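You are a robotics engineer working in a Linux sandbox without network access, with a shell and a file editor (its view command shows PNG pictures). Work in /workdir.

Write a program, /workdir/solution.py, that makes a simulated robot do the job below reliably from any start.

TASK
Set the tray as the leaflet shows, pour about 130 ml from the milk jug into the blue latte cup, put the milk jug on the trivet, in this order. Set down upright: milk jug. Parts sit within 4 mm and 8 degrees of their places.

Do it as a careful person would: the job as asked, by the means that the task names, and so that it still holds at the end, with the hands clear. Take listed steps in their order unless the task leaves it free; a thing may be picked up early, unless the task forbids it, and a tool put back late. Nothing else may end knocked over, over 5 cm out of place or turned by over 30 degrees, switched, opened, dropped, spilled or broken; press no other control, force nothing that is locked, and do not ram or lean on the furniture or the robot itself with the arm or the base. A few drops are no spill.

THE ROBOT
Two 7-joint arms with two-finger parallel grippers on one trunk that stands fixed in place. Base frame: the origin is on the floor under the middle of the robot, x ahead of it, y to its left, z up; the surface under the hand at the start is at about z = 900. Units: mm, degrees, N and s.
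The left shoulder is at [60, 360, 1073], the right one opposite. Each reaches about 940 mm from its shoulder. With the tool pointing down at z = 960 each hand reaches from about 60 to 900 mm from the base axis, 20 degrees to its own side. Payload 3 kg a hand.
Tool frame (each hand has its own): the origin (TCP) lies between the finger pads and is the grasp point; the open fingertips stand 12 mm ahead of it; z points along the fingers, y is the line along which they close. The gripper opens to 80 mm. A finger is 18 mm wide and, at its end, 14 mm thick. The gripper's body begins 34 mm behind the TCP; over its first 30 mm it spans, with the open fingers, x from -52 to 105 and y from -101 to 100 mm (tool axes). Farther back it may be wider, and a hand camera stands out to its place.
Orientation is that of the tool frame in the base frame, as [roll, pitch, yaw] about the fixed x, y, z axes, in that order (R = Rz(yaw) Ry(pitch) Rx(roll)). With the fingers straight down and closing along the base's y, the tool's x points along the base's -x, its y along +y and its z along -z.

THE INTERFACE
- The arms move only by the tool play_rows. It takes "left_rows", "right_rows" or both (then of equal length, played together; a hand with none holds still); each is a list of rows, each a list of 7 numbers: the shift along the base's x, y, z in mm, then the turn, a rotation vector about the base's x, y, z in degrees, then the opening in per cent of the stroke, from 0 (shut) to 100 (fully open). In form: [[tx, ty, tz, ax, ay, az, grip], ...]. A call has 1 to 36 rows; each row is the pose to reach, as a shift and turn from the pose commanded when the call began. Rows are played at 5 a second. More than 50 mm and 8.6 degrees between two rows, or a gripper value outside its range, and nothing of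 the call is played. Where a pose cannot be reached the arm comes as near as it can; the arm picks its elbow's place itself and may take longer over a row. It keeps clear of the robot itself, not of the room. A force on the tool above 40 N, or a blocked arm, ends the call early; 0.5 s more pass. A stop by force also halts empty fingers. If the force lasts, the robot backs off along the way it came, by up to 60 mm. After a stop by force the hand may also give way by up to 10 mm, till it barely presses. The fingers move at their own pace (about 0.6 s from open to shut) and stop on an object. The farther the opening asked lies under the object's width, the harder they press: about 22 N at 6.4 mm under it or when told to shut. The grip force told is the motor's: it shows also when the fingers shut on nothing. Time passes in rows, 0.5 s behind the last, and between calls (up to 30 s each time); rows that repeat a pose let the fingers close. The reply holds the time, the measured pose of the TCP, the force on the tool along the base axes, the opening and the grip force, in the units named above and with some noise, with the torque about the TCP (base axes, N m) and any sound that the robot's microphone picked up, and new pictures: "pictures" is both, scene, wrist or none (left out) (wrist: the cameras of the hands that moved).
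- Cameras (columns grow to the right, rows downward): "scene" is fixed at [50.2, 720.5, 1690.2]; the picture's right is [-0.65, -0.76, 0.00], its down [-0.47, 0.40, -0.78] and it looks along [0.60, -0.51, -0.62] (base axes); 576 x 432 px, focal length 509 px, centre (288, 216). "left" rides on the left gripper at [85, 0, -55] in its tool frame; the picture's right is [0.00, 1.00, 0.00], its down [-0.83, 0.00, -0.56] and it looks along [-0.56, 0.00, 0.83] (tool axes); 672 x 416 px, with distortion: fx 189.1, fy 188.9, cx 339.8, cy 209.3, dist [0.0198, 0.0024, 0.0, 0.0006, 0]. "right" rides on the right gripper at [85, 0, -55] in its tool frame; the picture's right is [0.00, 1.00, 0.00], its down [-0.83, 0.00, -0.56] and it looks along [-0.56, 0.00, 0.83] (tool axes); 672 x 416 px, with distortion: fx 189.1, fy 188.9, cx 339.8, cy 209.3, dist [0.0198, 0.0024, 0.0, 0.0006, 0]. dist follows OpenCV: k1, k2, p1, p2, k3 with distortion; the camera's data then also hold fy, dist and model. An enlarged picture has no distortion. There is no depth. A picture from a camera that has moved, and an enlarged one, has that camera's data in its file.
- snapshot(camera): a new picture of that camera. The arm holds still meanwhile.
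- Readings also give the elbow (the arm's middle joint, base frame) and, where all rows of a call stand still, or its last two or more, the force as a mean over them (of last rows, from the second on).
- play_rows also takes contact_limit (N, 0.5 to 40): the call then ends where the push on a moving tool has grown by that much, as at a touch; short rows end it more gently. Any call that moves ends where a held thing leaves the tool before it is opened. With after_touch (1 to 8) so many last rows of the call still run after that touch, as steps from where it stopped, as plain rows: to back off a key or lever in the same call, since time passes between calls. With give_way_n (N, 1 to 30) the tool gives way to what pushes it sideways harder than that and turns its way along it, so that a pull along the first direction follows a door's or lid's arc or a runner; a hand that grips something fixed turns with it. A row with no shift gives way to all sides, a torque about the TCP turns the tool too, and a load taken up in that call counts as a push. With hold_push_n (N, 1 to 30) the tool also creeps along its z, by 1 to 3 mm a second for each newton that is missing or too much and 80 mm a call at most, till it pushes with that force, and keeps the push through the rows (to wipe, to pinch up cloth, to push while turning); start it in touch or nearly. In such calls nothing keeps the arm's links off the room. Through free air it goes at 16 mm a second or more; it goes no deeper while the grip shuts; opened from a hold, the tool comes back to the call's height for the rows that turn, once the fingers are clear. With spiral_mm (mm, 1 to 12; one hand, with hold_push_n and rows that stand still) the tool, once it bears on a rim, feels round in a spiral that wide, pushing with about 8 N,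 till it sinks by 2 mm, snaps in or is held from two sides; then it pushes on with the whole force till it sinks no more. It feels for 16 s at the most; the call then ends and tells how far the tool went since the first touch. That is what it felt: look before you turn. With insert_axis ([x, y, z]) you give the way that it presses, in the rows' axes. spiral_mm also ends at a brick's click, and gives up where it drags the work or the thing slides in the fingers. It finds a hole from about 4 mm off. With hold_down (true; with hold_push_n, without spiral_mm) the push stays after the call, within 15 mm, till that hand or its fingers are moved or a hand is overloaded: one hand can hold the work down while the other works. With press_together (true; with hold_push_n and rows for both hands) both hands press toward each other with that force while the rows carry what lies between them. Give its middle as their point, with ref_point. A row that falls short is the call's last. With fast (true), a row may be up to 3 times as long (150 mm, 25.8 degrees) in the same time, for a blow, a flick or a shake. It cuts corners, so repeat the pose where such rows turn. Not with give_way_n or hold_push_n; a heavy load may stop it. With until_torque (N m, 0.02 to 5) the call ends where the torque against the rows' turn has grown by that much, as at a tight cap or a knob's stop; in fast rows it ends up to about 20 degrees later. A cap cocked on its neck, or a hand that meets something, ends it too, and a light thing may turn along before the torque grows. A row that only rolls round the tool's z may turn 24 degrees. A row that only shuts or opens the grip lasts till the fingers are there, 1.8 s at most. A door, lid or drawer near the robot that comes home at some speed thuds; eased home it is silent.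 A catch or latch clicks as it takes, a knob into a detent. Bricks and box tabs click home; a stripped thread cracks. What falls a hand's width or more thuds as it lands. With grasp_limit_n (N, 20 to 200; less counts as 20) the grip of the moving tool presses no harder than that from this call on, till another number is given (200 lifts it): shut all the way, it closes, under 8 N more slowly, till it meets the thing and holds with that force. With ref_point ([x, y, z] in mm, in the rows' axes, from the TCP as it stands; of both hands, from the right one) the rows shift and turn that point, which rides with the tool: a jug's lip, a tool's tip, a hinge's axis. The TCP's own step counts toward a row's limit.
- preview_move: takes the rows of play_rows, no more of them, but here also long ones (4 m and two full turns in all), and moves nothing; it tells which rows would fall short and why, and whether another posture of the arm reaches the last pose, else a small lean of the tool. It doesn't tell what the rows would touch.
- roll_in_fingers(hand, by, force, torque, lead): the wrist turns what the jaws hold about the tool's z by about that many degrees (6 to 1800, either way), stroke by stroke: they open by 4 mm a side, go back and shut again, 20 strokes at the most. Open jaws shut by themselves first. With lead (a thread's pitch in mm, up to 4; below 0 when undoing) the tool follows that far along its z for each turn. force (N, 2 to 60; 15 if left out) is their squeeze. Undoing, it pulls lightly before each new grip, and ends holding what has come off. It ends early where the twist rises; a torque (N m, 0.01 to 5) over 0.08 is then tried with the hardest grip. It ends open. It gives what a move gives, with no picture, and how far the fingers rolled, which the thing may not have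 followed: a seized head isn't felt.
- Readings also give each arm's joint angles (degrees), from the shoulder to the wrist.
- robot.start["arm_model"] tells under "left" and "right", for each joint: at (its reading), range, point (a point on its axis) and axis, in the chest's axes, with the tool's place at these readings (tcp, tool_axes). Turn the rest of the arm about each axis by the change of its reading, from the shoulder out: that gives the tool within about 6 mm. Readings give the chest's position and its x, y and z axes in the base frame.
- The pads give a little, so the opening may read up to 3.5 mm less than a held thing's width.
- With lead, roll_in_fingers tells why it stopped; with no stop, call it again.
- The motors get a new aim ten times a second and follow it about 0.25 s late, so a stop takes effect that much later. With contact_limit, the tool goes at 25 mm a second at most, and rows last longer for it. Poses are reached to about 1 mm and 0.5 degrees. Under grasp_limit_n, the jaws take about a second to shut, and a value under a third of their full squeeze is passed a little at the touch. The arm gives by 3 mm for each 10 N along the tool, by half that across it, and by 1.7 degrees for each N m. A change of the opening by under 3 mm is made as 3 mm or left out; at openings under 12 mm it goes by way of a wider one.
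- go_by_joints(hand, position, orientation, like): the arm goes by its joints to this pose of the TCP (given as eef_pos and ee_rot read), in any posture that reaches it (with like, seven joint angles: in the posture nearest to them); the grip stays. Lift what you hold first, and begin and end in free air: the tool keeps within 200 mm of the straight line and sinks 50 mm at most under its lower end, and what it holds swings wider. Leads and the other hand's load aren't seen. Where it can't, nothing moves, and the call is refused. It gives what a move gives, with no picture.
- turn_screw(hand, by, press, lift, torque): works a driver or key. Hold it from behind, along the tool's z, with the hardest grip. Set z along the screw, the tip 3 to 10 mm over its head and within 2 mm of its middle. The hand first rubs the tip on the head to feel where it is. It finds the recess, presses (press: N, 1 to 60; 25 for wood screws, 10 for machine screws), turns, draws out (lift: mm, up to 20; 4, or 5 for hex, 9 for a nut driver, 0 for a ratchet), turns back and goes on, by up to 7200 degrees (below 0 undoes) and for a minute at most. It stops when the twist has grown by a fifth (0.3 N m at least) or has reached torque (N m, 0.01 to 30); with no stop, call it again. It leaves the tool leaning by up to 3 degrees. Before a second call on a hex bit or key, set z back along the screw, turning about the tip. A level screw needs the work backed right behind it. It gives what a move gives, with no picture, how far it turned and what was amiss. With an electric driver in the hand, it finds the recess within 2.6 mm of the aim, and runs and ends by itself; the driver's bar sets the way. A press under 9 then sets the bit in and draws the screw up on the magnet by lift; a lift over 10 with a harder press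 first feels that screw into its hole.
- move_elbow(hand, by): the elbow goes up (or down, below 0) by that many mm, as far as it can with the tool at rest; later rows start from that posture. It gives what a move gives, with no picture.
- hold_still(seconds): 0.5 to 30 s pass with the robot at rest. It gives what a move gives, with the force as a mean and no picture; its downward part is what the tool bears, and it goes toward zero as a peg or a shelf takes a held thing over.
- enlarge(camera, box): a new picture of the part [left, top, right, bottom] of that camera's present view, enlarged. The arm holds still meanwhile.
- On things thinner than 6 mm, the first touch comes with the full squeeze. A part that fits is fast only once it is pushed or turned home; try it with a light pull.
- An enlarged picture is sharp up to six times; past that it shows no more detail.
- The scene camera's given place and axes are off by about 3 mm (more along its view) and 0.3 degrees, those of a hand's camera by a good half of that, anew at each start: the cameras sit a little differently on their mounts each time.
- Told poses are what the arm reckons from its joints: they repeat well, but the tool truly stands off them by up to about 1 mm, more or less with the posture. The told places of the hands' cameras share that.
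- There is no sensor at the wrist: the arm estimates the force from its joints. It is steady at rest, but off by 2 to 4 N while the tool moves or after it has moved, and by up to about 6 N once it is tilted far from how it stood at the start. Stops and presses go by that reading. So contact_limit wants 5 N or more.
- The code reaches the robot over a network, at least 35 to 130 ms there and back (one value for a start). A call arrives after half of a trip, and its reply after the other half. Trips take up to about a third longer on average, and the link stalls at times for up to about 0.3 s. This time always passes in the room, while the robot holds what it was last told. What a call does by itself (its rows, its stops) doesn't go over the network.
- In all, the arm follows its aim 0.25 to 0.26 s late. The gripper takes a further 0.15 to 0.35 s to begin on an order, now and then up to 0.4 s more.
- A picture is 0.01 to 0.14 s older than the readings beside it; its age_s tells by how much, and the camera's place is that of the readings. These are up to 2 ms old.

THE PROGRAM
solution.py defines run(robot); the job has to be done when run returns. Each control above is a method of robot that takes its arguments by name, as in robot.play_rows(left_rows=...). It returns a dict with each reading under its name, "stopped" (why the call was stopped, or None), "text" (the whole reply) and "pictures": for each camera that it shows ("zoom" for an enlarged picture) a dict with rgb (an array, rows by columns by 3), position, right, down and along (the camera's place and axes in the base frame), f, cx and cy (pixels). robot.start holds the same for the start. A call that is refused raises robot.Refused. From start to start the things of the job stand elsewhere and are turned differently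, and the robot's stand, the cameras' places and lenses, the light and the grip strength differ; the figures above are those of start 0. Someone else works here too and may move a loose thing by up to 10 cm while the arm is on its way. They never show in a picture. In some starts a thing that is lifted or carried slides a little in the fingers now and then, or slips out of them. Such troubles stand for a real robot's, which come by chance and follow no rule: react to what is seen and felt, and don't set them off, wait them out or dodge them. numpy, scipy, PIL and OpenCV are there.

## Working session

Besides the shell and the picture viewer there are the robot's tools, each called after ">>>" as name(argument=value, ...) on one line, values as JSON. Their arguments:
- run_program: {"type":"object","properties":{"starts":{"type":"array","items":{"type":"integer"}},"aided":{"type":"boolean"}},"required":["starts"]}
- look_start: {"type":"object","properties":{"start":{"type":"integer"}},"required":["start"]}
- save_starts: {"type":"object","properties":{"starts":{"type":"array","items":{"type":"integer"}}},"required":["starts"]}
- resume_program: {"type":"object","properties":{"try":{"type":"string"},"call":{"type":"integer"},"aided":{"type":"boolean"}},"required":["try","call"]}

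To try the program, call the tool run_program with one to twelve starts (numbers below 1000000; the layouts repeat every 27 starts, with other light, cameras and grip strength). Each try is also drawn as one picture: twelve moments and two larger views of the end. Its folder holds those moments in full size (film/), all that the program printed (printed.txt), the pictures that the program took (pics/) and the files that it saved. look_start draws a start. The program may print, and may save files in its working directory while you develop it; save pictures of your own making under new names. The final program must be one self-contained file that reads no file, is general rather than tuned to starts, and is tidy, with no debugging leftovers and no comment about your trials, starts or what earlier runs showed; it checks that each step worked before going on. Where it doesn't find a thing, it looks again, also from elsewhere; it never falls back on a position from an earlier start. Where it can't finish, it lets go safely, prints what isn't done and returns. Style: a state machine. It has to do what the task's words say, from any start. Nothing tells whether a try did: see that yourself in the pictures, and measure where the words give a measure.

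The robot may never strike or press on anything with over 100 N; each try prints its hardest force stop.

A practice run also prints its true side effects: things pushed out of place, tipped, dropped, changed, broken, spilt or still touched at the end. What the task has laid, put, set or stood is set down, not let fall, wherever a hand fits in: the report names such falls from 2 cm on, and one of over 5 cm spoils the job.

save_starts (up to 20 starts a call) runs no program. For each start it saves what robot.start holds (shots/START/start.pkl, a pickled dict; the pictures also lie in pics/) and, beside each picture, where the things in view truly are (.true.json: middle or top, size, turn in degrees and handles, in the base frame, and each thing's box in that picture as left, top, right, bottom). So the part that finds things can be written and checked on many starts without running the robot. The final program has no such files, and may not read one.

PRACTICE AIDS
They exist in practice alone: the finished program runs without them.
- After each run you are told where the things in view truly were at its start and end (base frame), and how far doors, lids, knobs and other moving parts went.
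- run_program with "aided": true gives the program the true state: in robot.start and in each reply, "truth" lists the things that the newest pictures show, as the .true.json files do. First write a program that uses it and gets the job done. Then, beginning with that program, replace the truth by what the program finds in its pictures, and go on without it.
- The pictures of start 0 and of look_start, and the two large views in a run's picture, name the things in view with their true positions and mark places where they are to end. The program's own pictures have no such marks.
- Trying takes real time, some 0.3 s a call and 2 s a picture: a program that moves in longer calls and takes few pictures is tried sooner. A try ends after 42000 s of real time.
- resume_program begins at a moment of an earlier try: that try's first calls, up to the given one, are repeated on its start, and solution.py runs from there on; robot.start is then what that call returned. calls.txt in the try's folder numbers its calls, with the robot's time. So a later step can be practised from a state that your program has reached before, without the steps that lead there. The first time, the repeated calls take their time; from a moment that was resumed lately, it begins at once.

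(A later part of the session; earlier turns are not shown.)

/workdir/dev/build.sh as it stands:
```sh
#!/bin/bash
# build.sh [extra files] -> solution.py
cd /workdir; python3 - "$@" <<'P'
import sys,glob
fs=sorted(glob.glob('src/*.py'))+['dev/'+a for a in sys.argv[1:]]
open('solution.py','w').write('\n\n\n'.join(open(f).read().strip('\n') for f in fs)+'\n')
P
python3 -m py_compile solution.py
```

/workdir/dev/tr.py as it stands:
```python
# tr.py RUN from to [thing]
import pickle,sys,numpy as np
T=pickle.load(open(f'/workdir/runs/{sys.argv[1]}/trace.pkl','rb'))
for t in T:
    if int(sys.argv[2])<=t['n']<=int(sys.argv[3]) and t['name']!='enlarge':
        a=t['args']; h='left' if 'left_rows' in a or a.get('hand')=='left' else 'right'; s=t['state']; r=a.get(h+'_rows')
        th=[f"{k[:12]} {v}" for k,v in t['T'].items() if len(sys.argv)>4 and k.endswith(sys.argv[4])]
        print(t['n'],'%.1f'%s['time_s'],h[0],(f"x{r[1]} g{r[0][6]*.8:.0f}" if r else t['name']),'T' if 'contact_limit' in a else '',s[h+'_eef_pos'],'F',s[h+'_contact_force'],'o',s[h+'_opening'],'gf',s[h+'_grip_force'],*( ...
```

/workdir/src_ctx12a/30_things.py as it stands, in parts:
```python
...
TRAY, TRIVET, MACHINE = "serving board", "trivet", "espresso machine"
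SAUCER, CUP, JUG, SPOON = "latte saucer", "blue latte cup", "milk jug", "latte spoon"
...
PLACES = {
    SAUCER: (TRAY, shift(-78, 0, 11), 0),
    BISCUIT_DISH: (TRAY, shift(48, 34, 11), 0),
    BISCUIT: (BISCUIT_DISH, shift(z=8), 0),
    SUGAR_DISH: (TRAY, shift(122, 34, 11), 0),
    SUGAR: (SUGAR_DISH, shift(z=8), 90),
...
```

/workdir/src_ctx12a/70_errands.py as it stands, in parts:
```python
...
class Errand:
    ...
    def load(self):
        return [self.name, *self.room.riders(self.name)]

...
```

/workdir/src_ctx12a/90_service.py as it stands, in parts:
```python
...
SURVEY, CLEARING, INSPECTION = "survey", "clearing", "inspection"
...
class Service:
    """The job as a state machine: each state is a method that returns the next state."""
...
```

```bash
cd /workdir; sed -n '/approach cup/,/inspect/p' runs/035_start53/dev.txt | grep -v -E "track (green|blue|spoon|biscuit|lump|jug|trivet)" | cut -c1-150 | head -50; echo; sed -n '/take saucer/,/check saucer/p' runs/035_start44/dev.txt | grep -v -E "track (green|blue|spoon|biscuit|lump|jug|trivet|cup)" | cut -c1-150 | head -14
```

```text
269  408.4 approach cup left o 25.2 q [-10 -49   1 131   0  98  -9]
273  421.6   #129 track cup l True 0.68/0.40/0.69/0.41 moved 1.4 err [ 0.1 -0.8  0.7] tilt 0.2/0 yaw -1.0 
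275  423.6   #130 track cup l True 0.72/0.38/0.72/0.38 moved 0.8 err [-0.3 -0.3  0.2] tilt 0.1/0 yaw -0.4 
275  423.6 take cup left o 25.2 q [  6  25  12 102 -51  57 -56]
281  431.0   #131 track cup l True 0.69/0.30/0.70/0.31 moved 1.3 err [-0.5 -0.1 -0.5] tilt 0.5/0 yaw -0.1 held o=5.1
281  431.0 carry cup left o 5.1 q [  5  26  11 101 -52  56 -57]
282  434.7   TRUTH MOVED saucer [592.0, 310.0, 921.0] [596.0, 308.0, 931.0] yaw -116.0 -115.0 tilt 20
282  434.7   stopped: stopped in row 11 (left hand): the held thing left the tool; the commanded pose is now the measured one
282  434.7 SETBACK the left arm was stopped: stopped in row 11 (left hand): the held thing left the tool; the commanded pose is now the measured one 
282  434.7 recover cup left o 0.0 q [  4  -6  12 137 -48  51 -54]
283  436.2 search cup left o 20.1 q [  4  -6  12 137 -48  51 -54]
289  442.5   #135 spot cup False 0.49* 0.02! | 0.34*  cpu 1.8
295  447.6   #139 spot cup False 0.35! 0.26! 0.23! 0.04! | 0.33!  cpu 5.2
301  459.2   #143 spot cup True 0.55* 0.12! 0.12! 0.06! | 0.38* err [ 2.9  2.4 -0.1] tilt 1.3/5 yaw 3.2 cpu 3.7
301  459.2 approach cup left o 20.1 q [ -5 -42 -14 139  20  76 -50]
305  470.9   #144 track cup l True 0.40/0.11/0.42/0.13 moved 4.0 err [ 3.9 -1.2  1. ] tilt 1.4/5 yaw 2.2 
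307  473.2   #145 track cup l True 0.45/0.16/0.48/0.18 moved 4.1 err [-0.4  0.   3.1] tilt 1.4/5 yaw 5.9 
307  473.2 take cup left o 25.8 q [ -1   9  16 116 -16  54   3]
310  478.5   TRUTH MOVED saucer [596.0, 308.0, 931.0] [594.0, 307.0, 928.0] yaw -115.0 -115.0 tilt 15
310  478.5   TRUTH MOVED cup [639.0, 301.0, 951.0] [641.0, 302.0, 955.0] yaw 111.0 110.0 tilt 1
311  479.9   TRUTH MOVED saucer [594.0, 307.0, 928.0] [591.0, 309.0, 921.0] yaw -115.0 -116.0 tilt 0
312  479.9   #146 track cup l True 0.53/0.20/0.56/0.23 moved 1.2 err [-2.  -1.1  0.2] tilt 1.4/2 yaw 9.6 held o=4.8
312  479.9 carry cup left o 4.8 q [  0  10  15 116 -16  54   6]
313  483.4 set_down cup left o 4.8 q [ -3  -5  14 138  -8  42 -31]
316  487.6   #148 track tray lr True 0.75/0.20/0.76/0.21 moved 0.6 err [ 0.4  0.1 -0.9] tilt 0.2/0 yaw 0.3 
318  487.6   #150 track saucer lr True 0.81/0.27/0.81/0.27 moved 1.7 err [ 0.3 -0.5  0.1] tilt 0.1/0 
320  487.6   #152 track cup lr True 0.58/0.16/0.61/0.17 moved 1.2 err [-1.9 -0.8  0.4] tilt 0.2/1 yaw 5.4 held o=4.8
323  497.5   stopped: stopped in row 2 (left hand): the force on the tool changed by as much as was asked; the commanded pose now lies on the row's li
325  500.2 check cup left o 20.1 q [ -3  -6  14 136  -8  44 -27]
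327  500.2   #154 track tray lr True 0.77/0.21/0.77/0.21 moved 0.2 err [ 0.2 -0.1 -0.9] tilt 0.2/0 yaw 0.3 
329  500.2   #156 track cup lr True 0.62/0.22/0.66/0.25 moved 1.1 err [-1.2 -0.2  0.4] tilt 0.1/0 yaw 3.5 
329  500.2   placed cup True [0.8 0.6 1.8 0.1] TRUE [ 0.6 -1.2  0. ] yaw -5.0 tilt 0
329  500.2 look_for_crumbs trivet
335  512.0   crumbs None
335  512.0 inspect inspection

 65  102.3 take saucer right o 21.0 q [ 10  45   5  69  20  79 -33]
 69  108.5   stopped: stopped in row 4 (right hand): the held thing left the tool; the commanded pose is now the measured one
 69  108.5 SETBACK the right arm was stopped: stopped in row 4 (right hand): the held thing left the tool; the commanded pose is now the measured one 
 69  108.5 recover saucer right o 0.0 q [  9  46   6  70  22  78 -34]
 70  108.5   #49 track saucer r False 0.16/-0.01/0.21/0.01 moved 0.0 err [ 26.9 -26.4 -40.9] tilt 45.1/0 held o=0.0
 74  114.8 search saucer right o 24.0 q [  8  46   5  64  21  85 -32]
 80  121.7   #53 spot saucer True 0.77* 0.17! 0.15! | 0.76* err [ 0.9 -1.5 -0.4] tilt 0.3/0 cpu 1.6
 80  121.7 approach saucer right o 24.0 q [11  9 -6 77  1 94  6]
 84  131.0   #54 track saucer r True 0.72/0.44/0.72/0.44 moved 1.1 err [ 0.1 -0.8 -0.7] tilt 0.2/0 
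 86  133.2   #55 track saucer r True 0.66/0.34/0.64/0.33 moved 0.5 err [-0.2 -0.7 -0.4] tilt 0.3/0 
 89  136.0   #56 track saucer r True 0.63/0.31/0.63/0.31 moved 0.7 err [-0.5 -0.2 -0.1] tilt 0.0/0 
 89  136.0 take saucer right o 21.0 q [  9  37   6  82  23  70 -27]
 95  146.7   #57 track saucer r True 0.34/0.05/0.78/0.35 moved 11.5 err [-2.1  5.3 -3.3] tilt 24.9/25 held o=1.1
 95  146.7 carry saucer right o 1.1 q [  0  41  12  75  39  86 -30]
```

```bash
cd /workdir; cat dev/sl.py; for f in runs/0{27,30,33,35}_start*/dev.txt; do awk -v f=$(basename $(dirname $f)) '/ take saucer/{q=$0; sub(/.*take saucer /,"",q); w=1; next} w&&/track saucer|stopped/{s=$0; sub(/.*(True|False|None) /,"",s); sub(/err \[.*\]/,"",s); print f,q,"|",substr(s,1,70); w=0}' $f; done | sed 's/_start/_/; s/  */ /g' | cut -c1-150
```

```text
# sl.py RUNprefix.. : the saucer's true place (forward, aside; from the hand's view) while it is lowered
import pickle,sys,glob,re,os,numpy as np
from scipy.spatial.transform import Rotation
for d in sorted(sum([glob.glob(f'/workdir/runs/{p}*') for p in sys.argv[1:]],[])):
    if not os.path.exists(d+'/trace.pkl'): continue
    T={t['n']:t for t in pickle.load(open(d+'/trace.pkl','rb'))}
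    for m in re.finditer(r'^ *(\d+) +[\d.]+ check saucer (\w+)',open(d+'/dev.txt').read(),re.M):
        n,h=int(m[1]),m[2]; out=[]
        for k in range(n-7,n+1):
            t=T[k]
            if t['name']!='play_rows': continue
            R=Rotation.from_euler('xyz',t['state'][h+'_ee_rot'],degrees=True).as_matrix(); f=R[:,2]*(1,1,0); f/=np.linalg.norm(f); s=np.cross((0,0,1),f)
            c,y,_=t['T']['serving board']; g=np.array(c)-78*np.array([np.cos(np.radians(y)),np.sin(np.radians(y)),0]); p,_,tl=t['T']['latte saucer']; e=np.array(p)-g
            fw=e@f-(np.cos(np.radians(tl))*-30+30+10.5*np.sin(np.radians(tl)))
            out.append('%4.1f,%4.1f z%d t%d F%2.0f'%(fw,e@s,p[2]-900,tl,np.array(t['state'][h+'_contact_force'])@f))
        print(d[14:17],d[23:],h[0],' | '.join(out[-6:]))
027_29 right o 19.7 q [ 30 12 16 122 -36 56 32] | 0.63/0.23/0.63/0.24 moved 2.0 tilt 26.7/26 held o=0.7
027_30 right o 20.4 q [ 32 18 14 113 -34 61 34] | 0.63/0.24/0.70/0.29 moved 9.1 tilt 32.3/31 held o=0.4
027_30 right o 20.0 q [ 25 41 47 95 -64 50 -11] | 119 175.6 stopped: stopped in row 2 (right hand): the force on the 
027_32 left o 20.3 q [ 38 46 8 69 -33 73 22] | 0.78/0.34/0.79/0.35 moved 1.5 tilt 28.2/28 held o=1.2
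027_33 right o 19.9 q [ -4 44 11 72 16 78 -33] | 0.77/0.33/0.78/0.34 moved 3.6 tilt 27.6/27 held o=1.2
027_33 right o 20.3 q [ 41 35 16 90 -42 52 -1] | 0.72/0.30/0.78/0.35 moved 6.8 tilt 29.7/30 held o=0.8
027_34 right o 20.2 q [ -8 26 8 101 24 63 -28] | 0.75/0.32/0.75/0.32 moved 2.6 tilt 26.1/26 held o=0.7
027_34 left o 19.7 q [ 15 28 24 98 -32 76 52] | 0.54/0.17/0.78/0.34 moved 7.4 tilt 28.9/29 held o=0.9
027_35 right o 20.1 q [ 3 39 12 80 20 67 -19] | 0.77/0.33/0.79/0.35 moved 0.3 tilt 27.8/28 held o=1.1
027_36 right o 20.0 q [ 15 17 13 114 -35 59 30] | 0.65/0.25/0.63/0.24 moved 0.7 tilt 27.8/28 held o=1.0
027_37 right o 19.5 q [ 20 16 14 118 -41 47 13] | 0.68/0.27/0.69/0.28 moved 1.3 tilt 27.6/27 held o=0.9
030_34 right o 20.2 q [ -8 31 10 92 19 71 -35] | 0.73/0.30/0.73/0.31 moved 1.5 tilt 26.8/27 held o=1.0
030_34 left o 19.7 q [ 12 20 26 110 -37 66 39] | 0.77/0.33/0.80/0.36 moved 4.2 tilt 28.7/28 held o=0.7
030_34 right o 20.1 q [ 20 34 39 98 -56 57 10] | 0.66/0.26/0.66/0.26 moved 4.9 tilt 25.8/26 held o=0.3
030_35 right o 20.1 q [ 9 46 5 68 21 77 -27] | 0.79/0.34/0.81/0.36 moved 0.3 tilt 26.9/27 held o=0.8
030_36 right o 20.0 q [ -4 31 6 92 17 76 -47] | 0.70/0.28/0.73/0.31 moved 1.2 tilt 28.3/28 held o=1.0
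030_43 left o 20.0 q [ 46 42 -7 75 -24 65 12] | 0.80/0.35/0.80/0.35 moved 2.5 tilt 27.9/28 held o=0.6
030_44 right o 20.0 q [ 10 48 4 63 19 83 -36] | 63 93.0 stopped: stopped in row 6 (right hand): the held thing le
030_44 right o 20.0 q [ 9 35 5 86 24 68 -26] | 88 126.2 stopped: stopped in row 5 (right hand): the held thing le
030_44 right o 20.0 q [ 29 22 5 109 -36 52 16] | 125 178.4 stopped: stopped in row 6 (right hand): the held thing le
030_44 left o 20.2 q [ 38 40 12 82 -40 55 -1] | 148 212.4 stopped: stopped in row 5 (left hand): the held thing lef
030_44 right o 20.0 q [ 16 27 19 102 -42 58 19] | 0.63/0.24/0.65/0.25 moved 2.0 tilt 27.3/27 held o=1.0
030_45 right o 19.7 q [ 26 14 11 122 -42 39 4] | 0.59/0.22/0.59/0.21 moved 3.8 tilt 26.9/27 held o=1.0
030_46 right o 20.3 q [ 0 20 7 109 21 67 -44] | 0.76/0.33/0.77/0.34 moved 1.3 tilt 28.2/28 held o=0.9
030_46 right o 20.3 q [ 25 20 40 118 -53 49 16] | 0.71/0.29/0.70/0.28 moved 3.3 tilt 26.0/26 held o=0.3
030_52 right o 20.2 q [ 18 15 17 118 -37 57 30] | 78 111.8 stopped: stopped in row 19 (right hand): the held thing l
030_52 right o 19.9 q [ 24 27 8 97 -25 74 48] | 101 142.6 stopped: stopped in row 5 (right hand): the held thing le
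030_52 right o 19.9 q [ 19 31 10 91 -22 80 58] | 0.68/0.28/0.63/0.24 moved 3.6 tilt 28.5/28 held o=0.9
033_38 right o 21.0 q [ 15 13 20 121 -38 56 30] | 0.72/0.30/0.71/0.29 moved 2.6 tilt 21.9/22 held o=0.8
033_39 right o 20.6 q [ 5 45 13 70 14 80 -34] | 0.77/0.32/0.77/0.33 moved 0.5 tilt 22.8/23 held o=1.3
033_40 right o 20.9 q [ 13 21 -5 108 30 52 24] | 0.69/0.29/0.70/0.29 moved 1.2 tilt 32.7/33 held o=1.2
033_41 left o 20.8 q [ 35 40 11 79 -35 70 24] | 0.82/0.37/0.81/0.36 moved 5.0 tilt 20.1/20 held o=0.2
033_42 right o 21.1 q [ -3 10 4 126 35 48 -20] | 0.76/0.33/0.78/0.35 moved 2.1 tilt 23.7/24 held o=1.1
033_47 right o 20.6 q [ -3 24 14 107 27 50 -10] | 0.79/0.34/0.83/0.38 moved 3.9 tilt 23.5/23 held o=1.3
033_48 left o 20.6 q [ 40 46 16 68 -35 82 36] | 0.76/0.32/0.76/0.33 moved 1.4 tilt 22.1/22 held o=0.6
033_49 right o 20.5 q [ 7 20 6 111 28 58 -28] | 0.79/0.35/0.80/0.36 moved 1.3 tilt 22.5/22 held o=1.0
035_36 right o 21.0 q [ -3 32 6 90 16 77 -50] | 0.73/0.30/0.74/0.32 moved 3.5 tilt 22.4/22 held o=1.0
035_40 left o 20.9 q [ 31 49 21 64 -27 64 -31] | 0.78/0.35/0.80/0.36 moved 7.1 tilt 20.2/20 held o=0.3
035_44 right o 21.0 q [ 10 45 5 69 20 79 -33] | 69 108.5 stopped: stopped in row 4 (right hand): the held thing le
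035_44 right o 21.0 q [ 9 37 6 82 23 70 -27] | 0.34/0.05/0.78/0.35 moved 11.5 tilt 24.9/25 held o=1.1
035_45 right o 21.1 q [ 8 36 8 84 19 73 -35] | 0.74/0.31/0.76/0.33 moved 2.2 tilt 22.3/22 held o=1.0
035_46 right o 21.2 q [ -4 13 40 124 -41 59 36] | 0.78/0.34/0.76/0.33 moved 2.9 tilt 22.9/23 held o=1.2
035_46 right o 20.9 q [ 8 4 7 133 37 46 -21] | 0.79/0.35/0.82/0.37 moved 2.1 tilt 23.5/23 held o=1.2
035_50 right o 20.9 q [ 8 46 4 67 19 83 -38] | 0.21/-0.05/0.76/0.17 moved 21.1 tilt 38.0/37 held o=1.1
035_50 right o 20.9 q [ 19 31 19 96 -40 64 26] | 0.70/0.29/0.65/0.26 moved 5.6 tilt 21.3/21 held o=0.4
035_51 right o 20.6 q [ -5 22 12 106 22 64 -35] | 0.76/0.32/0.77/0.35 moved 0.8 tilt 22.9/23 held o=0.8
035_53 right o 21.1 q [ 0 39 16 81 16 71 -27] | 0.81/0.36/0.82/0.37 moved 2.6 tilt 21.7/22 held o=0.7
```

```bash
cd /workdir; cat > dev/y5.py <<'P'
# only survey + saucer, no early clearing
_init=Service.__init__
def init(s,robot):
    _init(s,robot); s.given_up={CLEARING,TRIVET,INSPECTION,*[n for n in PLACES if n!=SAUCER]}
Service.__init__=init
Service.finish=lambda s: None
P
bash dev/build.sh y0.py y5.py; python3 - <<'P'
import pickle,glob
for d in sorted(glob.glob('/workdir/runs/03[035]_start*')):
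    T=pickle.load(open(d+'/trace.pkl','rb'))
    print(d[-11:],max(max(t['state']['left_grip_force'],t['state']['right_grip_force']) for t in T),end='; ')
P
```

```text
030_start34 37.9; 030_start35 26.7; 030_start36 42.7; 030_start43 26.9; 030_start44 27.7; 030_start45 34.8; 030_start46 29.6; 030_start52 34.5; 033_start38 42.7; 033_start39 40.5; 033_start40 37.8; 033_start41 40.5; 033_start42 33.7; 033_start47 21.8; 033_start48 39.7; 033_start49 45.9; 035_start36 42.8; 035_start40 37.7; 035_start44 27.7; 035_start45 34.6; 035_start46 29.7; 035_start50 32.7; 035_start51 45.9; 035_start53 33.7; 
```

>>> run_program(starts=[40,13,67], aided=true)

```text
start 40: the program ran to its end; ended at 141 s after 109 calls; force stops 0; side effects: none; picture: runs/036_start40/film.png
truly, at the start (base frame, mm): serving board middle [545.0, 198.0, 908.0], turned -88.0 degrees; latte saucer middle [713.0, -155.0, 917.0], turned -100.0 degrees; blue latte cup middle [726.0, 284.0, 932.0], turned 110.0 degrees; biscuit dish middle [689.0, -309.0, 918.0], turned -127.0 degrees; sugar dish middle [576.0, -231.0, 919.0], turned 12.0 degrees; almond biscuit middle [584.0, -294.0, 920.0], turned -172.0 degrees; sugar lump middle [544.0, -103.0, 918.0], turned -116.0 degrees; latte spoon middle [498.0, -105.0, 923.0], turned -90.0 degrees; milk jug middle [715.0, 137.0, 955.0], turned -118.0 degrees; trivet middle [845.0, -76.0, 904.0], turned -176.0 degrees; dose dial middle [843.0, 281.0, 1176.0], turned to 60.0 degrees (shut 0.0, open 60.0); grind button middle [846.0, 324.0, 1168.0], slid to -0.0 (shut 0.0, open 2.0); power button middle [852.0, 324.0, 1192.0], slid to -0.0 (shut 0.0, open 2.0); program button middle [849.0, 236.0, 1180.0], slid to -0.0 (shut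 0.0, open 2.0); one-cup button middle [849.0, 205.0, 1180.0], slid to -0.0 (shut 0.0, open 2.0); two-cup button middle [849.0, 174.0, 1180.0], slid to -0.0 (shut 0.0, open 2.0)
truly, at the end (base frame, mm): serving board middle [545.0, 198.0, 908.0], turned -88.0 degrees; latte saucer middle [542.0, 277.0, 921.0], turned -51.0 degrees; blue latte cup middle [726.0, 284.0, 932.0], turned 110.0 degrees; biscuit dish middle [689.0, -309.0, 918.0], turned -127.0 degrees; sugar dish middle [576.0, -231.0, 919.0], turned 12.0 degrees; almond biscuit middle [584.0, -294.0, 920.0], turned -172.0 degrees; sugar lump middle [544.0, -103.0, 918.0], turned -116.0 degrees; latte spoon middle [498.0, -105.0, 923.0], turned -90.0 degrees; milk jug middle [715.0, 137.0, 955.0], turned -118.0 degrees; trivet middle [845.0, -76.0, 904.0], turned -176.0 degrees; top coffee cabinet drawer middle [655.0, 200.0, 771.0], slid to 0.0 (shut 0.0, open 475.0); drip tray middle [874.0, 281.0, 935.0], turned -90.0 degrees; steam wand middle [857.0, 154.0, 1097.0], turned to -0.0 degrees (shut 0.0, open 45.0); portafilter middle [835.0, 236.0, 1104.0], turned -104.0 degrees; drip grid middle [890.0, 281.0, 959.0], turned -90.0 degrees; one-cup button middle [849.0, 205.0, 1180.0], slid to -0.0 (shut 0.0, open 2.0)
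truly, parts that move: dose dial turns from 0 (shut) to 60 (open) degrees: 60 at the start, 60 to 60 on the way, 60 at the end; grind button slides from 0 (shut) to 2 (open) mm: -0 at the start, -0 to -0 on the way, -0 at the end; power button slides from 0 (shut) to 2 (open) mm: -0 at the start, -0 to -0 on the way, -0 at the end; program button slides from 0 (shut) to 2 (open) mm: -0 at the start, -0 to -0 on the way, -0 at the end; one-cup button slides from 0 (shut) to 2 (open) mm: -0 at the start, -0 to -0 on the way, -0 at the end; two-cup button slides from 0 (shut) to 2 (open) mm: -0 at the start, -0 to -0 on the way, -0 at the end; steam wand turns from 0 (shut) to 45 (open) degrees: -0 at the start, -0 to -0 on the way, -0 at the end; steam dial turns from 0 (shut) to 60 (open) degrees: 0 at the start, 0 to 0 on the way, 0 at the end
Not done: the biscuit dish is not in its place; the almond biscuit is not in its place; the sugar dish is not in its place; the sugar lump is not in its place; the latte spoon is not in its place; the blue latte cup is not in its place; the milk jug is not in its place; the milk is not poured

start 13: the program ran to its end; ended at 136 s after 106 calls; force stops 0; side effects: none; picture: runs/036_start13/film.png
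truly, at the start (base frame, mm): serving board middle [545.0, 198.0, 908.0], turned -88.0 degrees; latte saucer middle [713.0, -155.0, 917.0], turned -100.0 degrees; blue latte cup middle [726.0, 284.0, 932.0], turned 110.0 degrees; biscuit dish middle [689.0, -309.0, 918.0], turned -127.0 degrees; sugar dish middle [576.0, -231.0, 919.0], turned 12.0 degrees; almond biscuit middle [584.0, -294.0, 920.0], turned -172.0 degrees; sugar lump middle [544.0, -103.0, 918.0], turned -116.0 degrees; latte spoon middle [498.0, -105.0, 923.0], turned -90.0 degrees; milk jug middle [715.0, 136.0, 955.0], turned -118.0 degrees; trivet middle [845.0, -76.0, 904.0], turned -176.0 degrees; dose dial middle [843.0, 281.0, 1176.0], turned to 60.0 degrees (shut 0.0, open 60.0); program button middle [849.0, 236.0, 1180.0], slid to -0.0 (shut 0.0, open 2.0); power button middle [852.0, 324.0, 1192.0], slid to -0.0 (shut 0.0, open 2.0); grind button middle [846.0, 324.0, 1168.0], slid to -0.0 (shut 0.0, open 2.0); one-cup button middle [849.0, 205.0, 1180.0], slid to -0.0 (shut 0.0, open 2.0); two-cup button middle [849.0, 174.0, 1180.0], slid to -0.0 (shut 0.0, open 2.0)
truly, at the end (base frame, mm): serving board middle [545.0, 198.0, 908.0], turned -88.0 degrees; latte saucer middle [544.0, 276.0, 921.0], turned -55.0 degrees; blue latte cup middle [726.0, 284.0, 932.0], turned 110.0 degrees; biscuit dish middle [689.0, -309.0, 918.0], turned -127.0 degrees; sugar dish middle [576.0, -231.0, 919.0], turned 12.0 degrees; almond biscuit middle [584.0, -294.0, 920.0], turned -172.0 degrees; sugar lump middle [544.0, -103.0, 918.0], turned -116.0 degrees; latte spoon middle [498.0, -105.0, 923.0], turned -90.0 degrees; milk jug middle [715.0, 136.0, 955.0], turned -118.0 degrees;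 trivet middle [845.0, -76.0, 904.0], turned -176.0 degrees; top coffee cabinet drawer middle [655.0, 200.0, 771.0], slid to 0.0 (shut 0.0, open 475.0); service leaflet middle [590.0, 622.0, 1033.0], turned -77.0 degrees; drip tray middle [874.0, 281.0, 935.0], turned -90.0 degrees; grind button middle [846.0, 324.0, 1168.0], slid to -0.0 (shut 0.0, open 2.0); power button middle [852.0, 324.0, 1192.0], slid to -0.0 (shut 0.0, open 2.0); second coffee cabinet drawer middle [655.0, 200.0, 629.0], slid to 0.0 (shut 0.0, open 475.0)
truly, parts that move: dose dial turns from 0 (shut) to 60 (open) degrees: 60 at the start, 60 to 60 on the way, 60 at the end; program button slides from 0 (shut) to 2 (open) mm: -0 at the start, -0 to -0 on the way, -0 at the end; power button slides from 0 (shut) to 2 (open) mm: -0 at the start, -0 to -0 on the way, -0 at the end; grind button slides from 0 (shut) to 2 (open) mm: -0 at the start, -0 to -0 on the way, -0 at the end; one-cup button slides from 0 (shut) to 2 (open) mm: -0 at the start, -0 to -0 on the way, -0 at the end; two-cup button slides from 0 (shut) to 2 (open) mm: -0 at the start, -0 to -0 on the way, -0 at the end; steam wand turns from 0 (shut) to 45 (open) degrees: -0 at the start, -0 to -0 on the way, -0 at the end; steam dial turns from 0 (shut) to 60 (open) degrees: 0 at the start, 0 to 0 on the way, 0 at the end
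Not done: the biscuit dish is not in its place; the almond biscuit is not in its place; the sugar dish is not in its place; the sugar lump is not in its place; the latte spoon is not in its place; the blue latte cup is not in its place; the milk jug is not in its place; the milk is not poured

start 67: the program ran to its end; ended at 138 s after 102 calls; force stops 0; side effects: none; picture: runs/036_start67/film.png
truly, at the start (base frame, mm): serving board middle [545.0, 198.0, 908.0], turned -88.0 degrees; latte saucer middle [713.0, -155.0, 917.0], turned -100.0 degrees; blue latte cup middle [726.0, 284.0, 932.0], turned 110.0 degrees; biscuit dish middle [689.0, -309.0, 918.0], turned -127.0 degrees; sugar dish middle [576.0, -231.0, 919.0], turned 12.0 degrees; almond biscuit middle [584.0, -294.0, 920.0], turned -172.0 degrees; sugar lump middle [544.0, -103.0, 918.0], turned -116.0 degrees; latte spoon middle [498.0, -105.0, 923.0], turned -90.0 degrees; milk jug middle [715.0, 136.0, 955.0], turned -118.0 degrees; trivet middle [845.0, -76.0, 904.0], turned -176.0 degrees; power button middle [852.0, 324.0, 1192.0], slid to -0.0 (shut 0.0, open 2.0); grind button middle [846.0, 324.0, 1168.0], slid to -0.0 (shut 0.0, open 2.0); dose dial middle [843.0, 281.0, 1176.0], turned to 60.0 degrees (shut 0.0, open 60.0); crockery board middle [580.0, -145.0, 909.0], turned -90.0 degrees; program button middle [849.0, 236.0, 1180.0], slid to -0.0 (shut 0.0, open 2.0); one-cup button middle [849.0, 205.0, 1180.0], slid to -0.0 (shut 0.0, open 2.0)
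truly, at the end (base frame, mm): serving board middle [545.0, 198.0, 908.0], turned -88.0 degrees; latte saucer middle [544.0, 275.0, 921.0], turned -57.0 degrees; blue latte cup middle [726.0, 284.0, 932.0], turned 110.0 degrees; biscuit dish middle [689.0, -309.0, 918.0], turned -127.0 degrees; sugar dish middle [576.0, -231.0, 919.0], turned 12.0 degrees; almond biscuit middle [584.0, -294.0, 920.0], turned -172.0 degrees; sugar lump middle [544.0, -103.0, 918.0], turned -116.0 degrees; latte spoon middle [498.0, -105.0, 923.0], turned -90.0 degrees; milk jug middle [715.0, 136.0, 955.0], turned -118.0 degrees; trivet middle [845.0, -76.0, 904.0], turned -176.0 degrees; top coffee cabinet drawer middle [655.0, 200.0, 771.0], slid to 0.0 (shut 0.0, open 475.0); service leaflet middle [590.0, 622.0, 1033.0], turned -77.0 degrees; drip tray middle [874.0, 281.0, 935.0], turned -90.0 degrees; grind button middle [846.0, 324.0, 1168.0], slid to -0.0 (shut 0.0, open 2.0); power button middle [852.0, 324.0, 1192.0], slid to -0.0 (shut 0.0, open 2.0); dose dial middle [843.0, 281.0, 1176.0], turned to 60.0 degrees (shut 0.0, open 60.0)
truly, parts that move: power button slides from 0 (shut) to 2 (open) mm: -0 at the start, -0 to -0 on the way, -0 at the end; grind button slides from 0 (shut) to 2 (open) mm: -0 at the start, -0 to -0 on the way, -0 at the end; dose dial turns from 0 (shut) to 60 (open) degrees: 60 at the start, 60 to 60 on the way, 60 at the end; program button slides from 0 (shut) to 2 (open) mm: -0 at the start, -0 to -0 on the way, -0 at the end; one-cup button slides from 0 (shut) to 2 (open) mm: -0 at the start, -0 to -0 on the way, -0 at the end; two-cup button slides from 0 (shut) to 2 (open) mm: -0 at the start, -0 to -0 on the way, -0 at the end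; steam dial turns from 0 (shut) to 60 (open) degrees: 0 at the start, 0 to 0 on the way, 0 at the end; steam wand turns from 0 (shut) to 45 (open) degrees: -0 at the start, -0 to -0 on the way, -0 at the end
Not done: the biscuit dish is not in its place; the almond biscuit is not in its place; the sugar dish is not in its place; the sugar lump is not in its place; the latte spoon is not in its place; the blue latte cup is not in its place; the milk jug is not in its place; the milk is not poured
```

```bash
cd /workdir; grep -h -E "placed (spoon)" runs/03[35]_start*/dev.txt | sed 's/\[ */[/g; s/  */ /g' | awk '{$1="";$2="";$3="";$4="";print}' | paste - - - | sed 's/TRUE[^T]*True//; s/TRUE[^T]*True//' | cut -c1-150; grep -E "placed cup|track cup lr" runs/035_start53/dev.txt | cut -c1-140
```

```text
    True [0.2 0.6 2.6 0.1]  [1.1 0.9 2.5 0.2]  [0.8 1.7 2.5 0.2] TRUE [-1. 0. 0.] yaw 3.0 tilt 0
    True [1. 0.1 1.5 0.1]  [1.2 1.2 1.4 0.2]  [0.7 0.7 1.4 0.5] TRUE [0.8 0.8 0. ] yaw 2.0 tilt 0
    True [1.6 1.1 0.8 0. ]  [2.1 1.4 0.9 0.2]  [2.2 0.7 1. 0.5] TRUE [-1.7 2.2 0. ] yaw -1.0 tilt 0
    True [1.1 0.8 1.2 0. ]  [1.7 0.2 1. 0.1]  [1.8 1. 1. 0.3] TRUE [-1.7 1.2 0. ] yaw 1.0 tilt 0
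    True [0.7 1.2 1.2 0.1]  [1. 2.2 1. 0.2]  [1. 1.6 1. 0.3] TRUE [-2. 0. 0.] yaw 1.0 tilt 0
    True [1.2 0.4 1.7 0. ]  [0.9 0.8 1.5 0.1]  [1.2 0.3 1.6 0.2] TRUE [-0.1 0.4 0. ] yaw 2.0 tilt 0
    True [0.5 1.1 0.2 0.1]  [1.2 1.2 0.2 0.1]  [1.4 1.4 0.2 0.2] TRUE [0. -1. 0.] yaw 0.0 tilt 0
    True [0.8 0.5 0.1 0. ]  [1.4 0. 0.1 0.2]  [1.5 0.1 0.1 0.3] TRUE [-1. 0. 0.] yaw 0.0 tilt 0
    True [2.2 0. 2.3 0.1]  [1.7 1.2 2.2 0.2]  [1.8 1.3 2.2 0.4] TRUE [0.2 -3.3 0. ] yaw 2.0 tilt 0
    True [1. 0.9 0.2 0. ]  [1.6 1.6 0.1 0.3]  [1.9 1. 0. 0.5] TRUE [-1.8 0.2 0. ] yaw 0.0 tilt 0
    True [0.3 0.5 1. 0.1]  [0.3 0.1 0.9 0.2]  [0.2 0.9 1. 0.2] TRUE [-1. -1. 0.] yaw 1.0 tilt 0
    True [1.3 0.2 1. 0.1]  [1.9 1.7 1.1 0.2]  [1.7 1.4 1.1 0.2] TRUE [-1.7 1.2 0. ] yaw -1.0 tilt 0
    True [1.7 0.9 2.4 0. ]  [2.4 1.8 2.6 0.2]  [2.2 2.4 2.5 0.3] TRUE [-1.5 1.8 0. ] yaw -3.0 tilt 0
    True [0.7 0.9 1.3 0. ]  [1.1 0.2 1.2 0. ]  [0.8 1.1 1.2 0.2] TRUE [-1. -1. 0.] yaw 1.0 tilt 0
    True [0.6 0.4 0.3 0.1]  [1.2 1.2 0.3 0.1]  [1.4 1.1 0.3 0.1] TRUE [-1. 0. 0.] yaw 0.0 tilt 0
    True [1.9 0.7 2.2 0. ]  [2.5 0.7 2.3 0.1]  [2.3 0.4 2.3 0.1] TRUE [0.9 2.4 0. ] yaw -2.0 tilt 0
320  487.6   #152 track cup lr True 0.58/0.16/0.61/0.17 moved 1.2 err [-1.9 -0.8  0.4] tilt 0.2/1 yaw 5.4 held o=4.8
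329  500.2   #156 track cup lr True 0.62/0.22/0.66/0.25 moved 1.1 err [-1.2 -0.2  0.4] tilt 0.1/0 yaw 3.5 
329  500.2   placed cup True [0.8 0.6 1.8 0.1] TRUE [ 0.6 -1.2  0. ] yaw -5.0 tilt 0
353  520.0   #176 track cup lr True 0.73/0.45/0.73/0.45 moved 0.3 err [-0.6 -0.3  0.7] tilt 0.1/0 yaw 0.4 
353  520.0   placed cup True [0.9 0.4 4.9 0.1] TRUE [ 0.6 -1.2  0. ] yaw -5.0 tilt 0
465  662.1   #230 track cup lr True 0.69/0.41/0.69/0.41 moved 1.0 err [-1.1  0.1  1.7] tilt 0.2/0 yaw 0.5 
471  682.0   placed cup True [0.7 0.8 4.8 0.2] TRUE [ 0.6 -1.2  0. ] yaw -5.0 tilt 0
```

```bash
cd /workdir; grep -n -E "lump" runs/035_start{50,53,46}/dev.txt | sed 's/runs.035_start//; s/.dev.txt:[0-9]*:/ /; s/  */ /g' | grep -v -E "approach|recover|search" | cut -c1-140 | head -90
```

```text
50 46 47.6 #39 spot lump True 0.71* 0.71* 0.46! 0.30! | 0.69* 0.69* err [ 0.5 0.7 -0.1] tilt 1.2/0 yaw 0.2 cpu 9.0
50 224 382.6 #107 track lump r True 0.71/0.43/0.73/0.45 moved 1.3 err [ 1.1 0.3 -1. ] tilt 3.1/0 yaw -1.1 
50 226 384.7 #108 track lump r True 0.77/0.49/0.79/0.51 moved 0.5 err [ 0.7 0.3 -1.2] tilt 2.4/0 yaw -0.4 
50 228 386.3 #109 track lump r True 0.78/0.50/0.78/0.50 moved 0.8 err [ 0.3 0.7 -0.8] tilt 2.4/0 yaw -0.6 
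50 228 386.3 take lump right o 29.5 q [-17 38 31 88 -22 60 -5]
50 234 393.3 #110 track lump r True 0.77/0.23/0.82/0.25 moved 1.1 err [ 1.1 0.6 -0.3] tilt 0.1/0 yaw 0.6 held o=15.6
50 234 393.3 carry lump right o 15.6 q [-17 37 31 87 -21 61 -5]
50 235 397.6 set_down lump right o 15.6 q [ 16 43 31 76 -23 67 49]
50 238 397.6 #113 track lump r True 0.69/0.20/0.80/0.26 moved 2.2 err [ 2.5 0.7 -1.7] tilt 4.1/1 yaw -0.4 held o=15.6
50 243 407.0 check lump right o 25.5 q [ 16 44 32 71 -19 73 46]
50 245 407.0 #115 track lump r True 0.87/0.59/0.87/0.59 moved 2.3 err [-0.3 0.4 -0.4] tilt 2.5/0 yaw 0.2 
50 245 407.0 placed lump False [2.7 0. 0.9 2.5] TRUE [ 0. -2. 0.5] yaw -1.0 tilt 0
50 251 414.6 #119 track lump lr True 0.78/0.50/0.78/0.50 moved 0.4 err [-0.2 0.1 -0.2] tilt 1.3/0 yaw 0.9 
50 251 414.6 placed lump False [2.7 0.2 0.2 1.3] TRUE [ 0. -2. 0.5] yaw -1.0 tilt 0
50 251 414.6 SETBACK the sugar lump doesn't sit right 
50 255 425.2 #120 track lump r True 0.78/0.50/0.79/0.51 moved 0.6 err [-0.3 0.5 -0.4] tilt 2.0/0 yaw 0.6 
50 257 427.2 #121 track lump r True 0.86/0.58/0.86/0.58 moved 0.0 err [-0.4 0.5 -0.4] tilt 3.0/0 yaw 0.1 
50 259 428.9 #122 track lump r True 0.80/0.52/0.81/0.53 moved 0.2 err [-0.4 0.4 -0.4] tilt 2.5/0 yaw -0.0 
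50 259 428.9 take lump right o 29.7 q [ 16 43 31 77 -23 66 50]
50 264 434.9 #123 track lump r True 0.75/0.26/0.80/0.28 moved 0.4 err [ 0.3 0.5 -0.4] tilt 0.5/1 yaw 0.6 held o=15.4
50 264 434.9 carry lump right o 15.4 q [ 16 42 31 77 -22 66 50]
50 265 436.6 set_down lump right o 15.4 q [ 16 43 31 76 -23 67 49]
50 268 436.6 #126 track lump r True 0.76/0.26/0.81/0.29 moved 0.4 err [ 0.7 0.7 -0.7] tilt 0.1/0 yaw 0.6 held o=15.4
50 273 446.8 check lump right o 25.3 q [ 17 42 31 75 -22 69 48]
50 275 446.8 #128 track lump r True 0.85/0.57/0.86/0.58 moved 0.2 err [-0.2 0.4 -0.3] tilt 2.5/0 yaw 0.2 
50 275 446.8 placed lump True [0.5 0.1 0.1 2.5] TRUE [0. 0. 0.5] yaw 0.0 tilt 0
50 347 556.9 #165 track lump lr True 0.78/0.50/0.78/0.50 moved 0.4 err [-0.3 0.5 -0. ] tilt 1.4/0 yaw 1.2 
50 351 556.9 placed lump True [0.7 0.4 1.2 1.4] TRUE [0. 0. 0.5] yaw 0.0 tilt 0
50 457 720.5 #217 track lump lr True 0.80/0.52/0.80/0.52 moved 0.2 err [-0.1 0.5 -0.3] tilt 1.3/0 yaw 1.5 
50 467 742.9 placed lump True [0.5 0.2 1.4 1.3] TRUE [0. 0. 0.5] yaw 0.0 tilt 0
53 50 58.3 #41 spot lump True 0.67* 0.36! 0.36! 0.34! | 0.72* err [0.6 0.5 0.9] tilt 0.8/0 yaw 0.4 cpu 8.9
53 196 317.3 #99 track lump l True 0.70/0.42/0.72/0.44 moved 0.9 err [0.9 0.5 0.2] tilt 2.1/0 yaw 0.8 
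53 198 319.8 #100 track lump l True 0.75/0.47/0.75/0.47 moved 0.5 err [1.2 0.5 0.1] tilt 3.0/0 yaw -0.1 
53 200 321.2 #101 track lump l True 0.83/0.55/0.84/0.56 moved 1.0 err [ 0.6 -0.1 0.5] tilt 2.5/0 yaw -0.3 
53 200 321.2 take lump left o 30.3 q [ -2 28 50 112 -27 52 -144]
53 206 327.7 #102 track lump l True 0.80/0.28/0.81/0.31 moved 0.8 err [-0.2 -0.3 0.7] tilt 0.0/0 yaw -0.3 held o=15.3
53 206 327.7 carry lump left o 15.3 q [ -2 27 50 112 -26 53 -145]
53 207 330.5 set_down lump left o 15.3 q [ -16 24 44 110 -20 54 -144]
53 210 330.5 #105 track lump l True 0.71/0.27/0.74/0.30 moved 0.4 err [0.1 0.3 0.2] tilt 0.1/0 yaw -0.6 held o=15.3
53 215 339.6 check lump left o 25.2 q [ -16 22 44 108 -18 57 -144]
53 217 339.6 #107 track lump l True 0.78/0.50/0.79/0.51 moved 2.3 err [-0.7 0.2 -0.3] tilt 1.1/0 yaw 0.4 
53 217 339.6 placed lump False [2.4 0.1 0.2 1.1] TRUE [ 1. -1. 0.5] yaw 0.0 tilt 90
53 223 349.5 #111 track lump lr True 0.77/0.49/0.77/0.49 moved 0.5 err [-1. -0.1 -0.1] tilt 0.8/0 yaw 1.3 
53 223 349.5 placed lump False [2.6 0.1 1.1 0.8] TRUE [ 1. -1. 0.5] yaw 0.0 tilt 90
53 223 349.5 SETBACK the sugar lump doesn't sit right 
53 227 362.2 #112 track lump r True 0.74/0.46/0.74/0.46 moved 0.8 err [-1. 0.5 -0.3] tilt 0.7/0 yaw 0.7 
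53 229 364.0 #113 track lump r True 0.71/0.43/0.73/0.45 moved 0.4 err [-0.8 0.7 -0.6] tilt 1.2/0 yaw -0.2 
53 231 365.4 #114 track lump r True 0.64/0.36/0.67/0.39 moved 0.9 err [-0.9 1.3 -0.8] tilt 2.9/0 yaw -0.6 
53 231 365.4 take lump right o 29.6 q [ 25 41 21 77 -15 64 -42]
53 236 371.1 #115 track lump r True 0.74/0.25/0.71/0.30 moved 0.2 err [ 0.1 0.4 -0.2] tilt 0.5/0 yaw -0.1 held o=15.3
53 236 371.1 carry lump right o 15.3 q [ 25 41 21 77 -15 65 -41]
53 237 372.4 set_down lump right o 15.3 q [ 24 40 21 77 -15 65 -42]
53 240 372.4 #118 track lump r True 0.77/0.27/0.81/0.29 moved 0.7 err [ 0.3 0. -0.1] tilt 0.1/0 yaw 0.4 held o=15.3
53 245 381.6 check lump right o 25.2 q [ 24 39 22 76 -15 67 -42]
53 247 381.6 #120 track lump r True 0.67/0.39/0.68/0.40 moved 1.0 err [ 0.1 -0.2 -1.2] tilt 2.0/0 yaw -0.4 
53 247 381.6 placed lump True [0.8 0.5 0.5 2. ] TRUE [1. 0. 0.5] yaw 0.0 tilt 90
53 349 520.0 #172 track lump lr True 0.77/0.49/0.77/0.49 moved 1.0 err [-0.1 -0.6 -0.1] tilt 1.0/0 yaw 1.2 
53 353 520.0 placed lump True [1.3 0.1 0.9 1. ] TRUE [1. 0. 0.5] yaw 0.0 tilt 90
53 461 662.1 #226 track lump lr True 0.77/0.49/0.77/0.49 moved 0.4 err [0. 0.2 0.6] tilt 0.9/0 yaw 1.2 
53 471 682.0 placed lump True [1.1 0.2 0.9 0.9] TRUE [1. 0. 0.5] yaw 0.0 tilt 90
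46 46 42.6 #39 spot lump True 0.71* 0.58! 0.56! 0.46! | 0.70* 0.19! err [ 1.1 -0.3 -1.1] tilt 31.1/29 yaw -0.5 cpu 8.7
46 135 213.1 #85 track lump lr True 0.70/0.32/0.70/0.33 moved 1.8 err [ 0.4 0.9 -0.4] tilt 32.0/31 yaw 0.3 
46 166 262.1 TRUTH MOVED lump [603.0, -413.0, 912.0] [612.0, -420.0, 908.0] yaw -145.0 -140.0 tilt 90
46 277 428.2 #142 track lump r True 0.28/0.00/0.66/0.38 moved 18.2 err [ 2.6 2.3 -4.9] tilt 8.5/0 yaw -0.8 
46 277 428.2 SETBACK the sugar lump is not where it was 
46 279 430.1 #143 track lump r True 0.70/0.42/0.73/0.45 moved 1.8 err [ 2.3 1.6 -4.5] tilt 0.7/0 yaw 0.3 
46 281 434.1 #144 track lump r True 0.74/0.46/0.80/0.52 moved 5.2 err [ 0.7 -0.9 -0.2] tilt 1.2/0 yaw 0.0 
46 284 436.8 #145 track lump r True 0.76/0.48/0.75/0.47 moved 0.5 err [ 1. -0.7 -0.5] tilt 1.4/0 yaw -0.9 
46 284 436.8 take lump right o 29.6 q [ 16 17 -21 117 -3 56 -43]
46 289 443.7 SETBACK the sugar lump is not in the fingers 
46 296 455.2 #149 spot lump True 0.70* 0.44! 0.34! 0.33! | 0.72* err [-0.1 -1.2 -0.7] tilt 1.3/0 yaw -0.0 cpu 3.5
46 300 469.6 #150 track lump r True 0.73/0.45/0.76/0.48 moved 0.9 err [-0.7 -0.9 -1.2] tilt 1.0/0 yaw 1.5 
46 302 471.7 #151 track lump r True 0.74/0.46/0.75/0.47 moved 0.2 err [-0.5 -1. -1.3] tilt 0.7/0 yaw 0.2 
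46 305 474.1 #152 track lump r True 0.75/0.47/0.75/0.47 moved 0.7 err [-0. -1.3 -1.2] tilt 1.6/0 yaw 0.0 
46 305 474.1 take lump right o 29.6 q [ 16 12 -23 126 7 44 40]
46 311 480.9 #153 track lump r True 0.78/0.27/0.78/0.30 moved 1.6 err [ 0.7 -1.8 -1. ] tilt 0.3/0 yaw 0.2 held o=15.4
46 311 480.9 carry lump right o 15.4 q [ 16 11 -23 125 6 45 40]
46 312 485.3 set_down lump right o 15.4 q [ 36 14 0 116 0 50 34]
46 315 485.3 #156 track lump r True 0.80/0.27/0.80/0.32 moved 1.3 err [ 0.8 -0.5 -0.8] tilt 2.6/0 yaw -0.2 held o=15.4
46 319 494.0 check lump right o 25.2 q [ 37 12 0 117 -4 51 37]
46 321 494.0 #158 track lump r True 0.84/0.56/0.84/0.56 moved 0.2 err [-0.3 -0.4 -0.2] tilt 2.0/0 yaw -0.6 
46 321 494.0 placed lump True [0.4 0.1 0.6 2. ] TRUE [0. 0. 0.5] yaw 1.0 tilt 90
46 410 642.4 #199 track lump lr True 0.80/0.52/0.80/0.52 moved 0.2 err [ 1.3 0.6 -0.4] tilt 1.2/0 yaw 0.5 
46 414 642.4 placed lump True [0.3 0.3 1.7 1.2] TRUE [0. 0. 0.5] yaw 1.0 tilt 90
46 823 1192.8 #459 track lump lr True 0.79/0.51/0.79/0.51 moved 0.3 err [ 0.7 -0.2 -1.3] tilt 0.9/0 yaw 0.5 
46 833 1213.2 placed lump True [0.4 0.8 1.6 0.9] TRUE [0. 0. 0.5] yaw 1.0 tilt 90
```

```bash
cd /workdir; python3 dev/tr.py 035_start46 285 291 "sugar lump" 2>&1 | cut -c1-220; python3 - <<'P'
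import pickle,glob,re
for d in sorted(glob.glob('/workdir/runs/03[35]_start*')):
    T={t['n']:t for t in pickle.load(open(d+'/trace.pkl','rb'))}; out=[]
    for m in re.finditer(r'^ *(\d+) +[\d.]+ take (lump|biscuit) (\w+)',open(d+'/dev.txt').read(),re.M):
        n,h=int(m[1]),m[3]; out.append(m[2][0]+' '+' '.join('%.0f'%T[k]['state'][h+'_grip_force'] for k in range(n+3,n+12) if T[k]['name']=='play_rows'))
    print(d[-11:],' | '.join(out))
P
```

```text
285 438.1 r x1 g30  [617.1, -417.2, 937.9] F [1.5, -0.5, -1.8] o 29.6 gf 0.1 sugar lump ([612.0, -420.0, 908.0], -140.0, 90) 
286 439.0 r x1 g30  [617.1, -417.4, 939.2] F [1.9, -0.7, -1.7] o 29.6 gf 0.0 sugar lump ([612.0, -420.0, 908.0], -140.0, 90) 
287 440.3 r x2 g30 T [615.6, -418.6, 923.9] F [0.9, -1.7, 0.5] o 29.6 gf 0.2 sugar lump ([612.0, -420.0, 908.0], -140.0, 90) 
288 442.5 r x4 g12  [615.5, -418.4, 923.9] F [0.7, -1.5, 2.3] o 15.4 gf 10.7 sugar lump ([613.0, -421.0, 908.0], -141.0, 90) 
289 443.7 r x3 g12  [615.4, -419.6, 948.5] F [1.3, -0.8, -0.5] o 15.7 gf 0.3 sugar lump ([612.0, -422.0, 933.0], -141.0, 90) 
290 445.4 r x3 g26  [615.5, -419.5, 948.5] F [1.3, -0.7, -0.4] o 25.5 gf 0.1 sugar lump ([610.0, -424.0, 908.0], -141.0, 90) 
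291 448.4 r x11 g26  [557.7, -616.2, 1274.1] F [1.9, -0.9, -0.8] o 25.5 gf 0.0 sugar lump ([610.0, -424.0, 908.0], -141.0, 90) 
033_start38 b 0 7 8 8 8 | l 0 20 20 20 20
033_start39 b 0 12 12 12 12 | l 0 18 18 18 18
033_start40 b 11 10 11 11 11 | l 0 17 17 17 17
033_start41 b 0 11 10 10 11 | l 15 15 15 15 15
033_start42 b 9 8 9 9 9 | l 13 13 14 13 13
033_start47 b 6 6 5 5 6 | l 0 10 10 10 11
033_start48 b 10 10 10 10 10 | l 15 15 14 14 15 | l 14 13 14 14 13
033_start49 b 0 15 15 12 12 | l 17 17 17 17
035_start36 b 0 13 12 13 12 | l 20 20 20 20 20
035_start40 b 10 10 10 10 10 | l 0 14 14 14 14
035_start44 b 0 7 6 7 6 | l 8 8 8 8 8
035_start45 b 13 13 12 12 13 | l 0 16 17 16 16
035_start46 b 8 8 8 8 8 | l 0 11 0 0 0 0 | l 0 10 10 10 11
035_start50 b 9 9 9 9 10 | l 0 12 12 12 12 | l 12 12 12 12 12
035_start51 b 0 16 16 16 15 | l 17 18 17 17 17
035_start53 b 0 9 9 9 8 | l 0 14 13 13 13 | l 13 13 13 13 13
```

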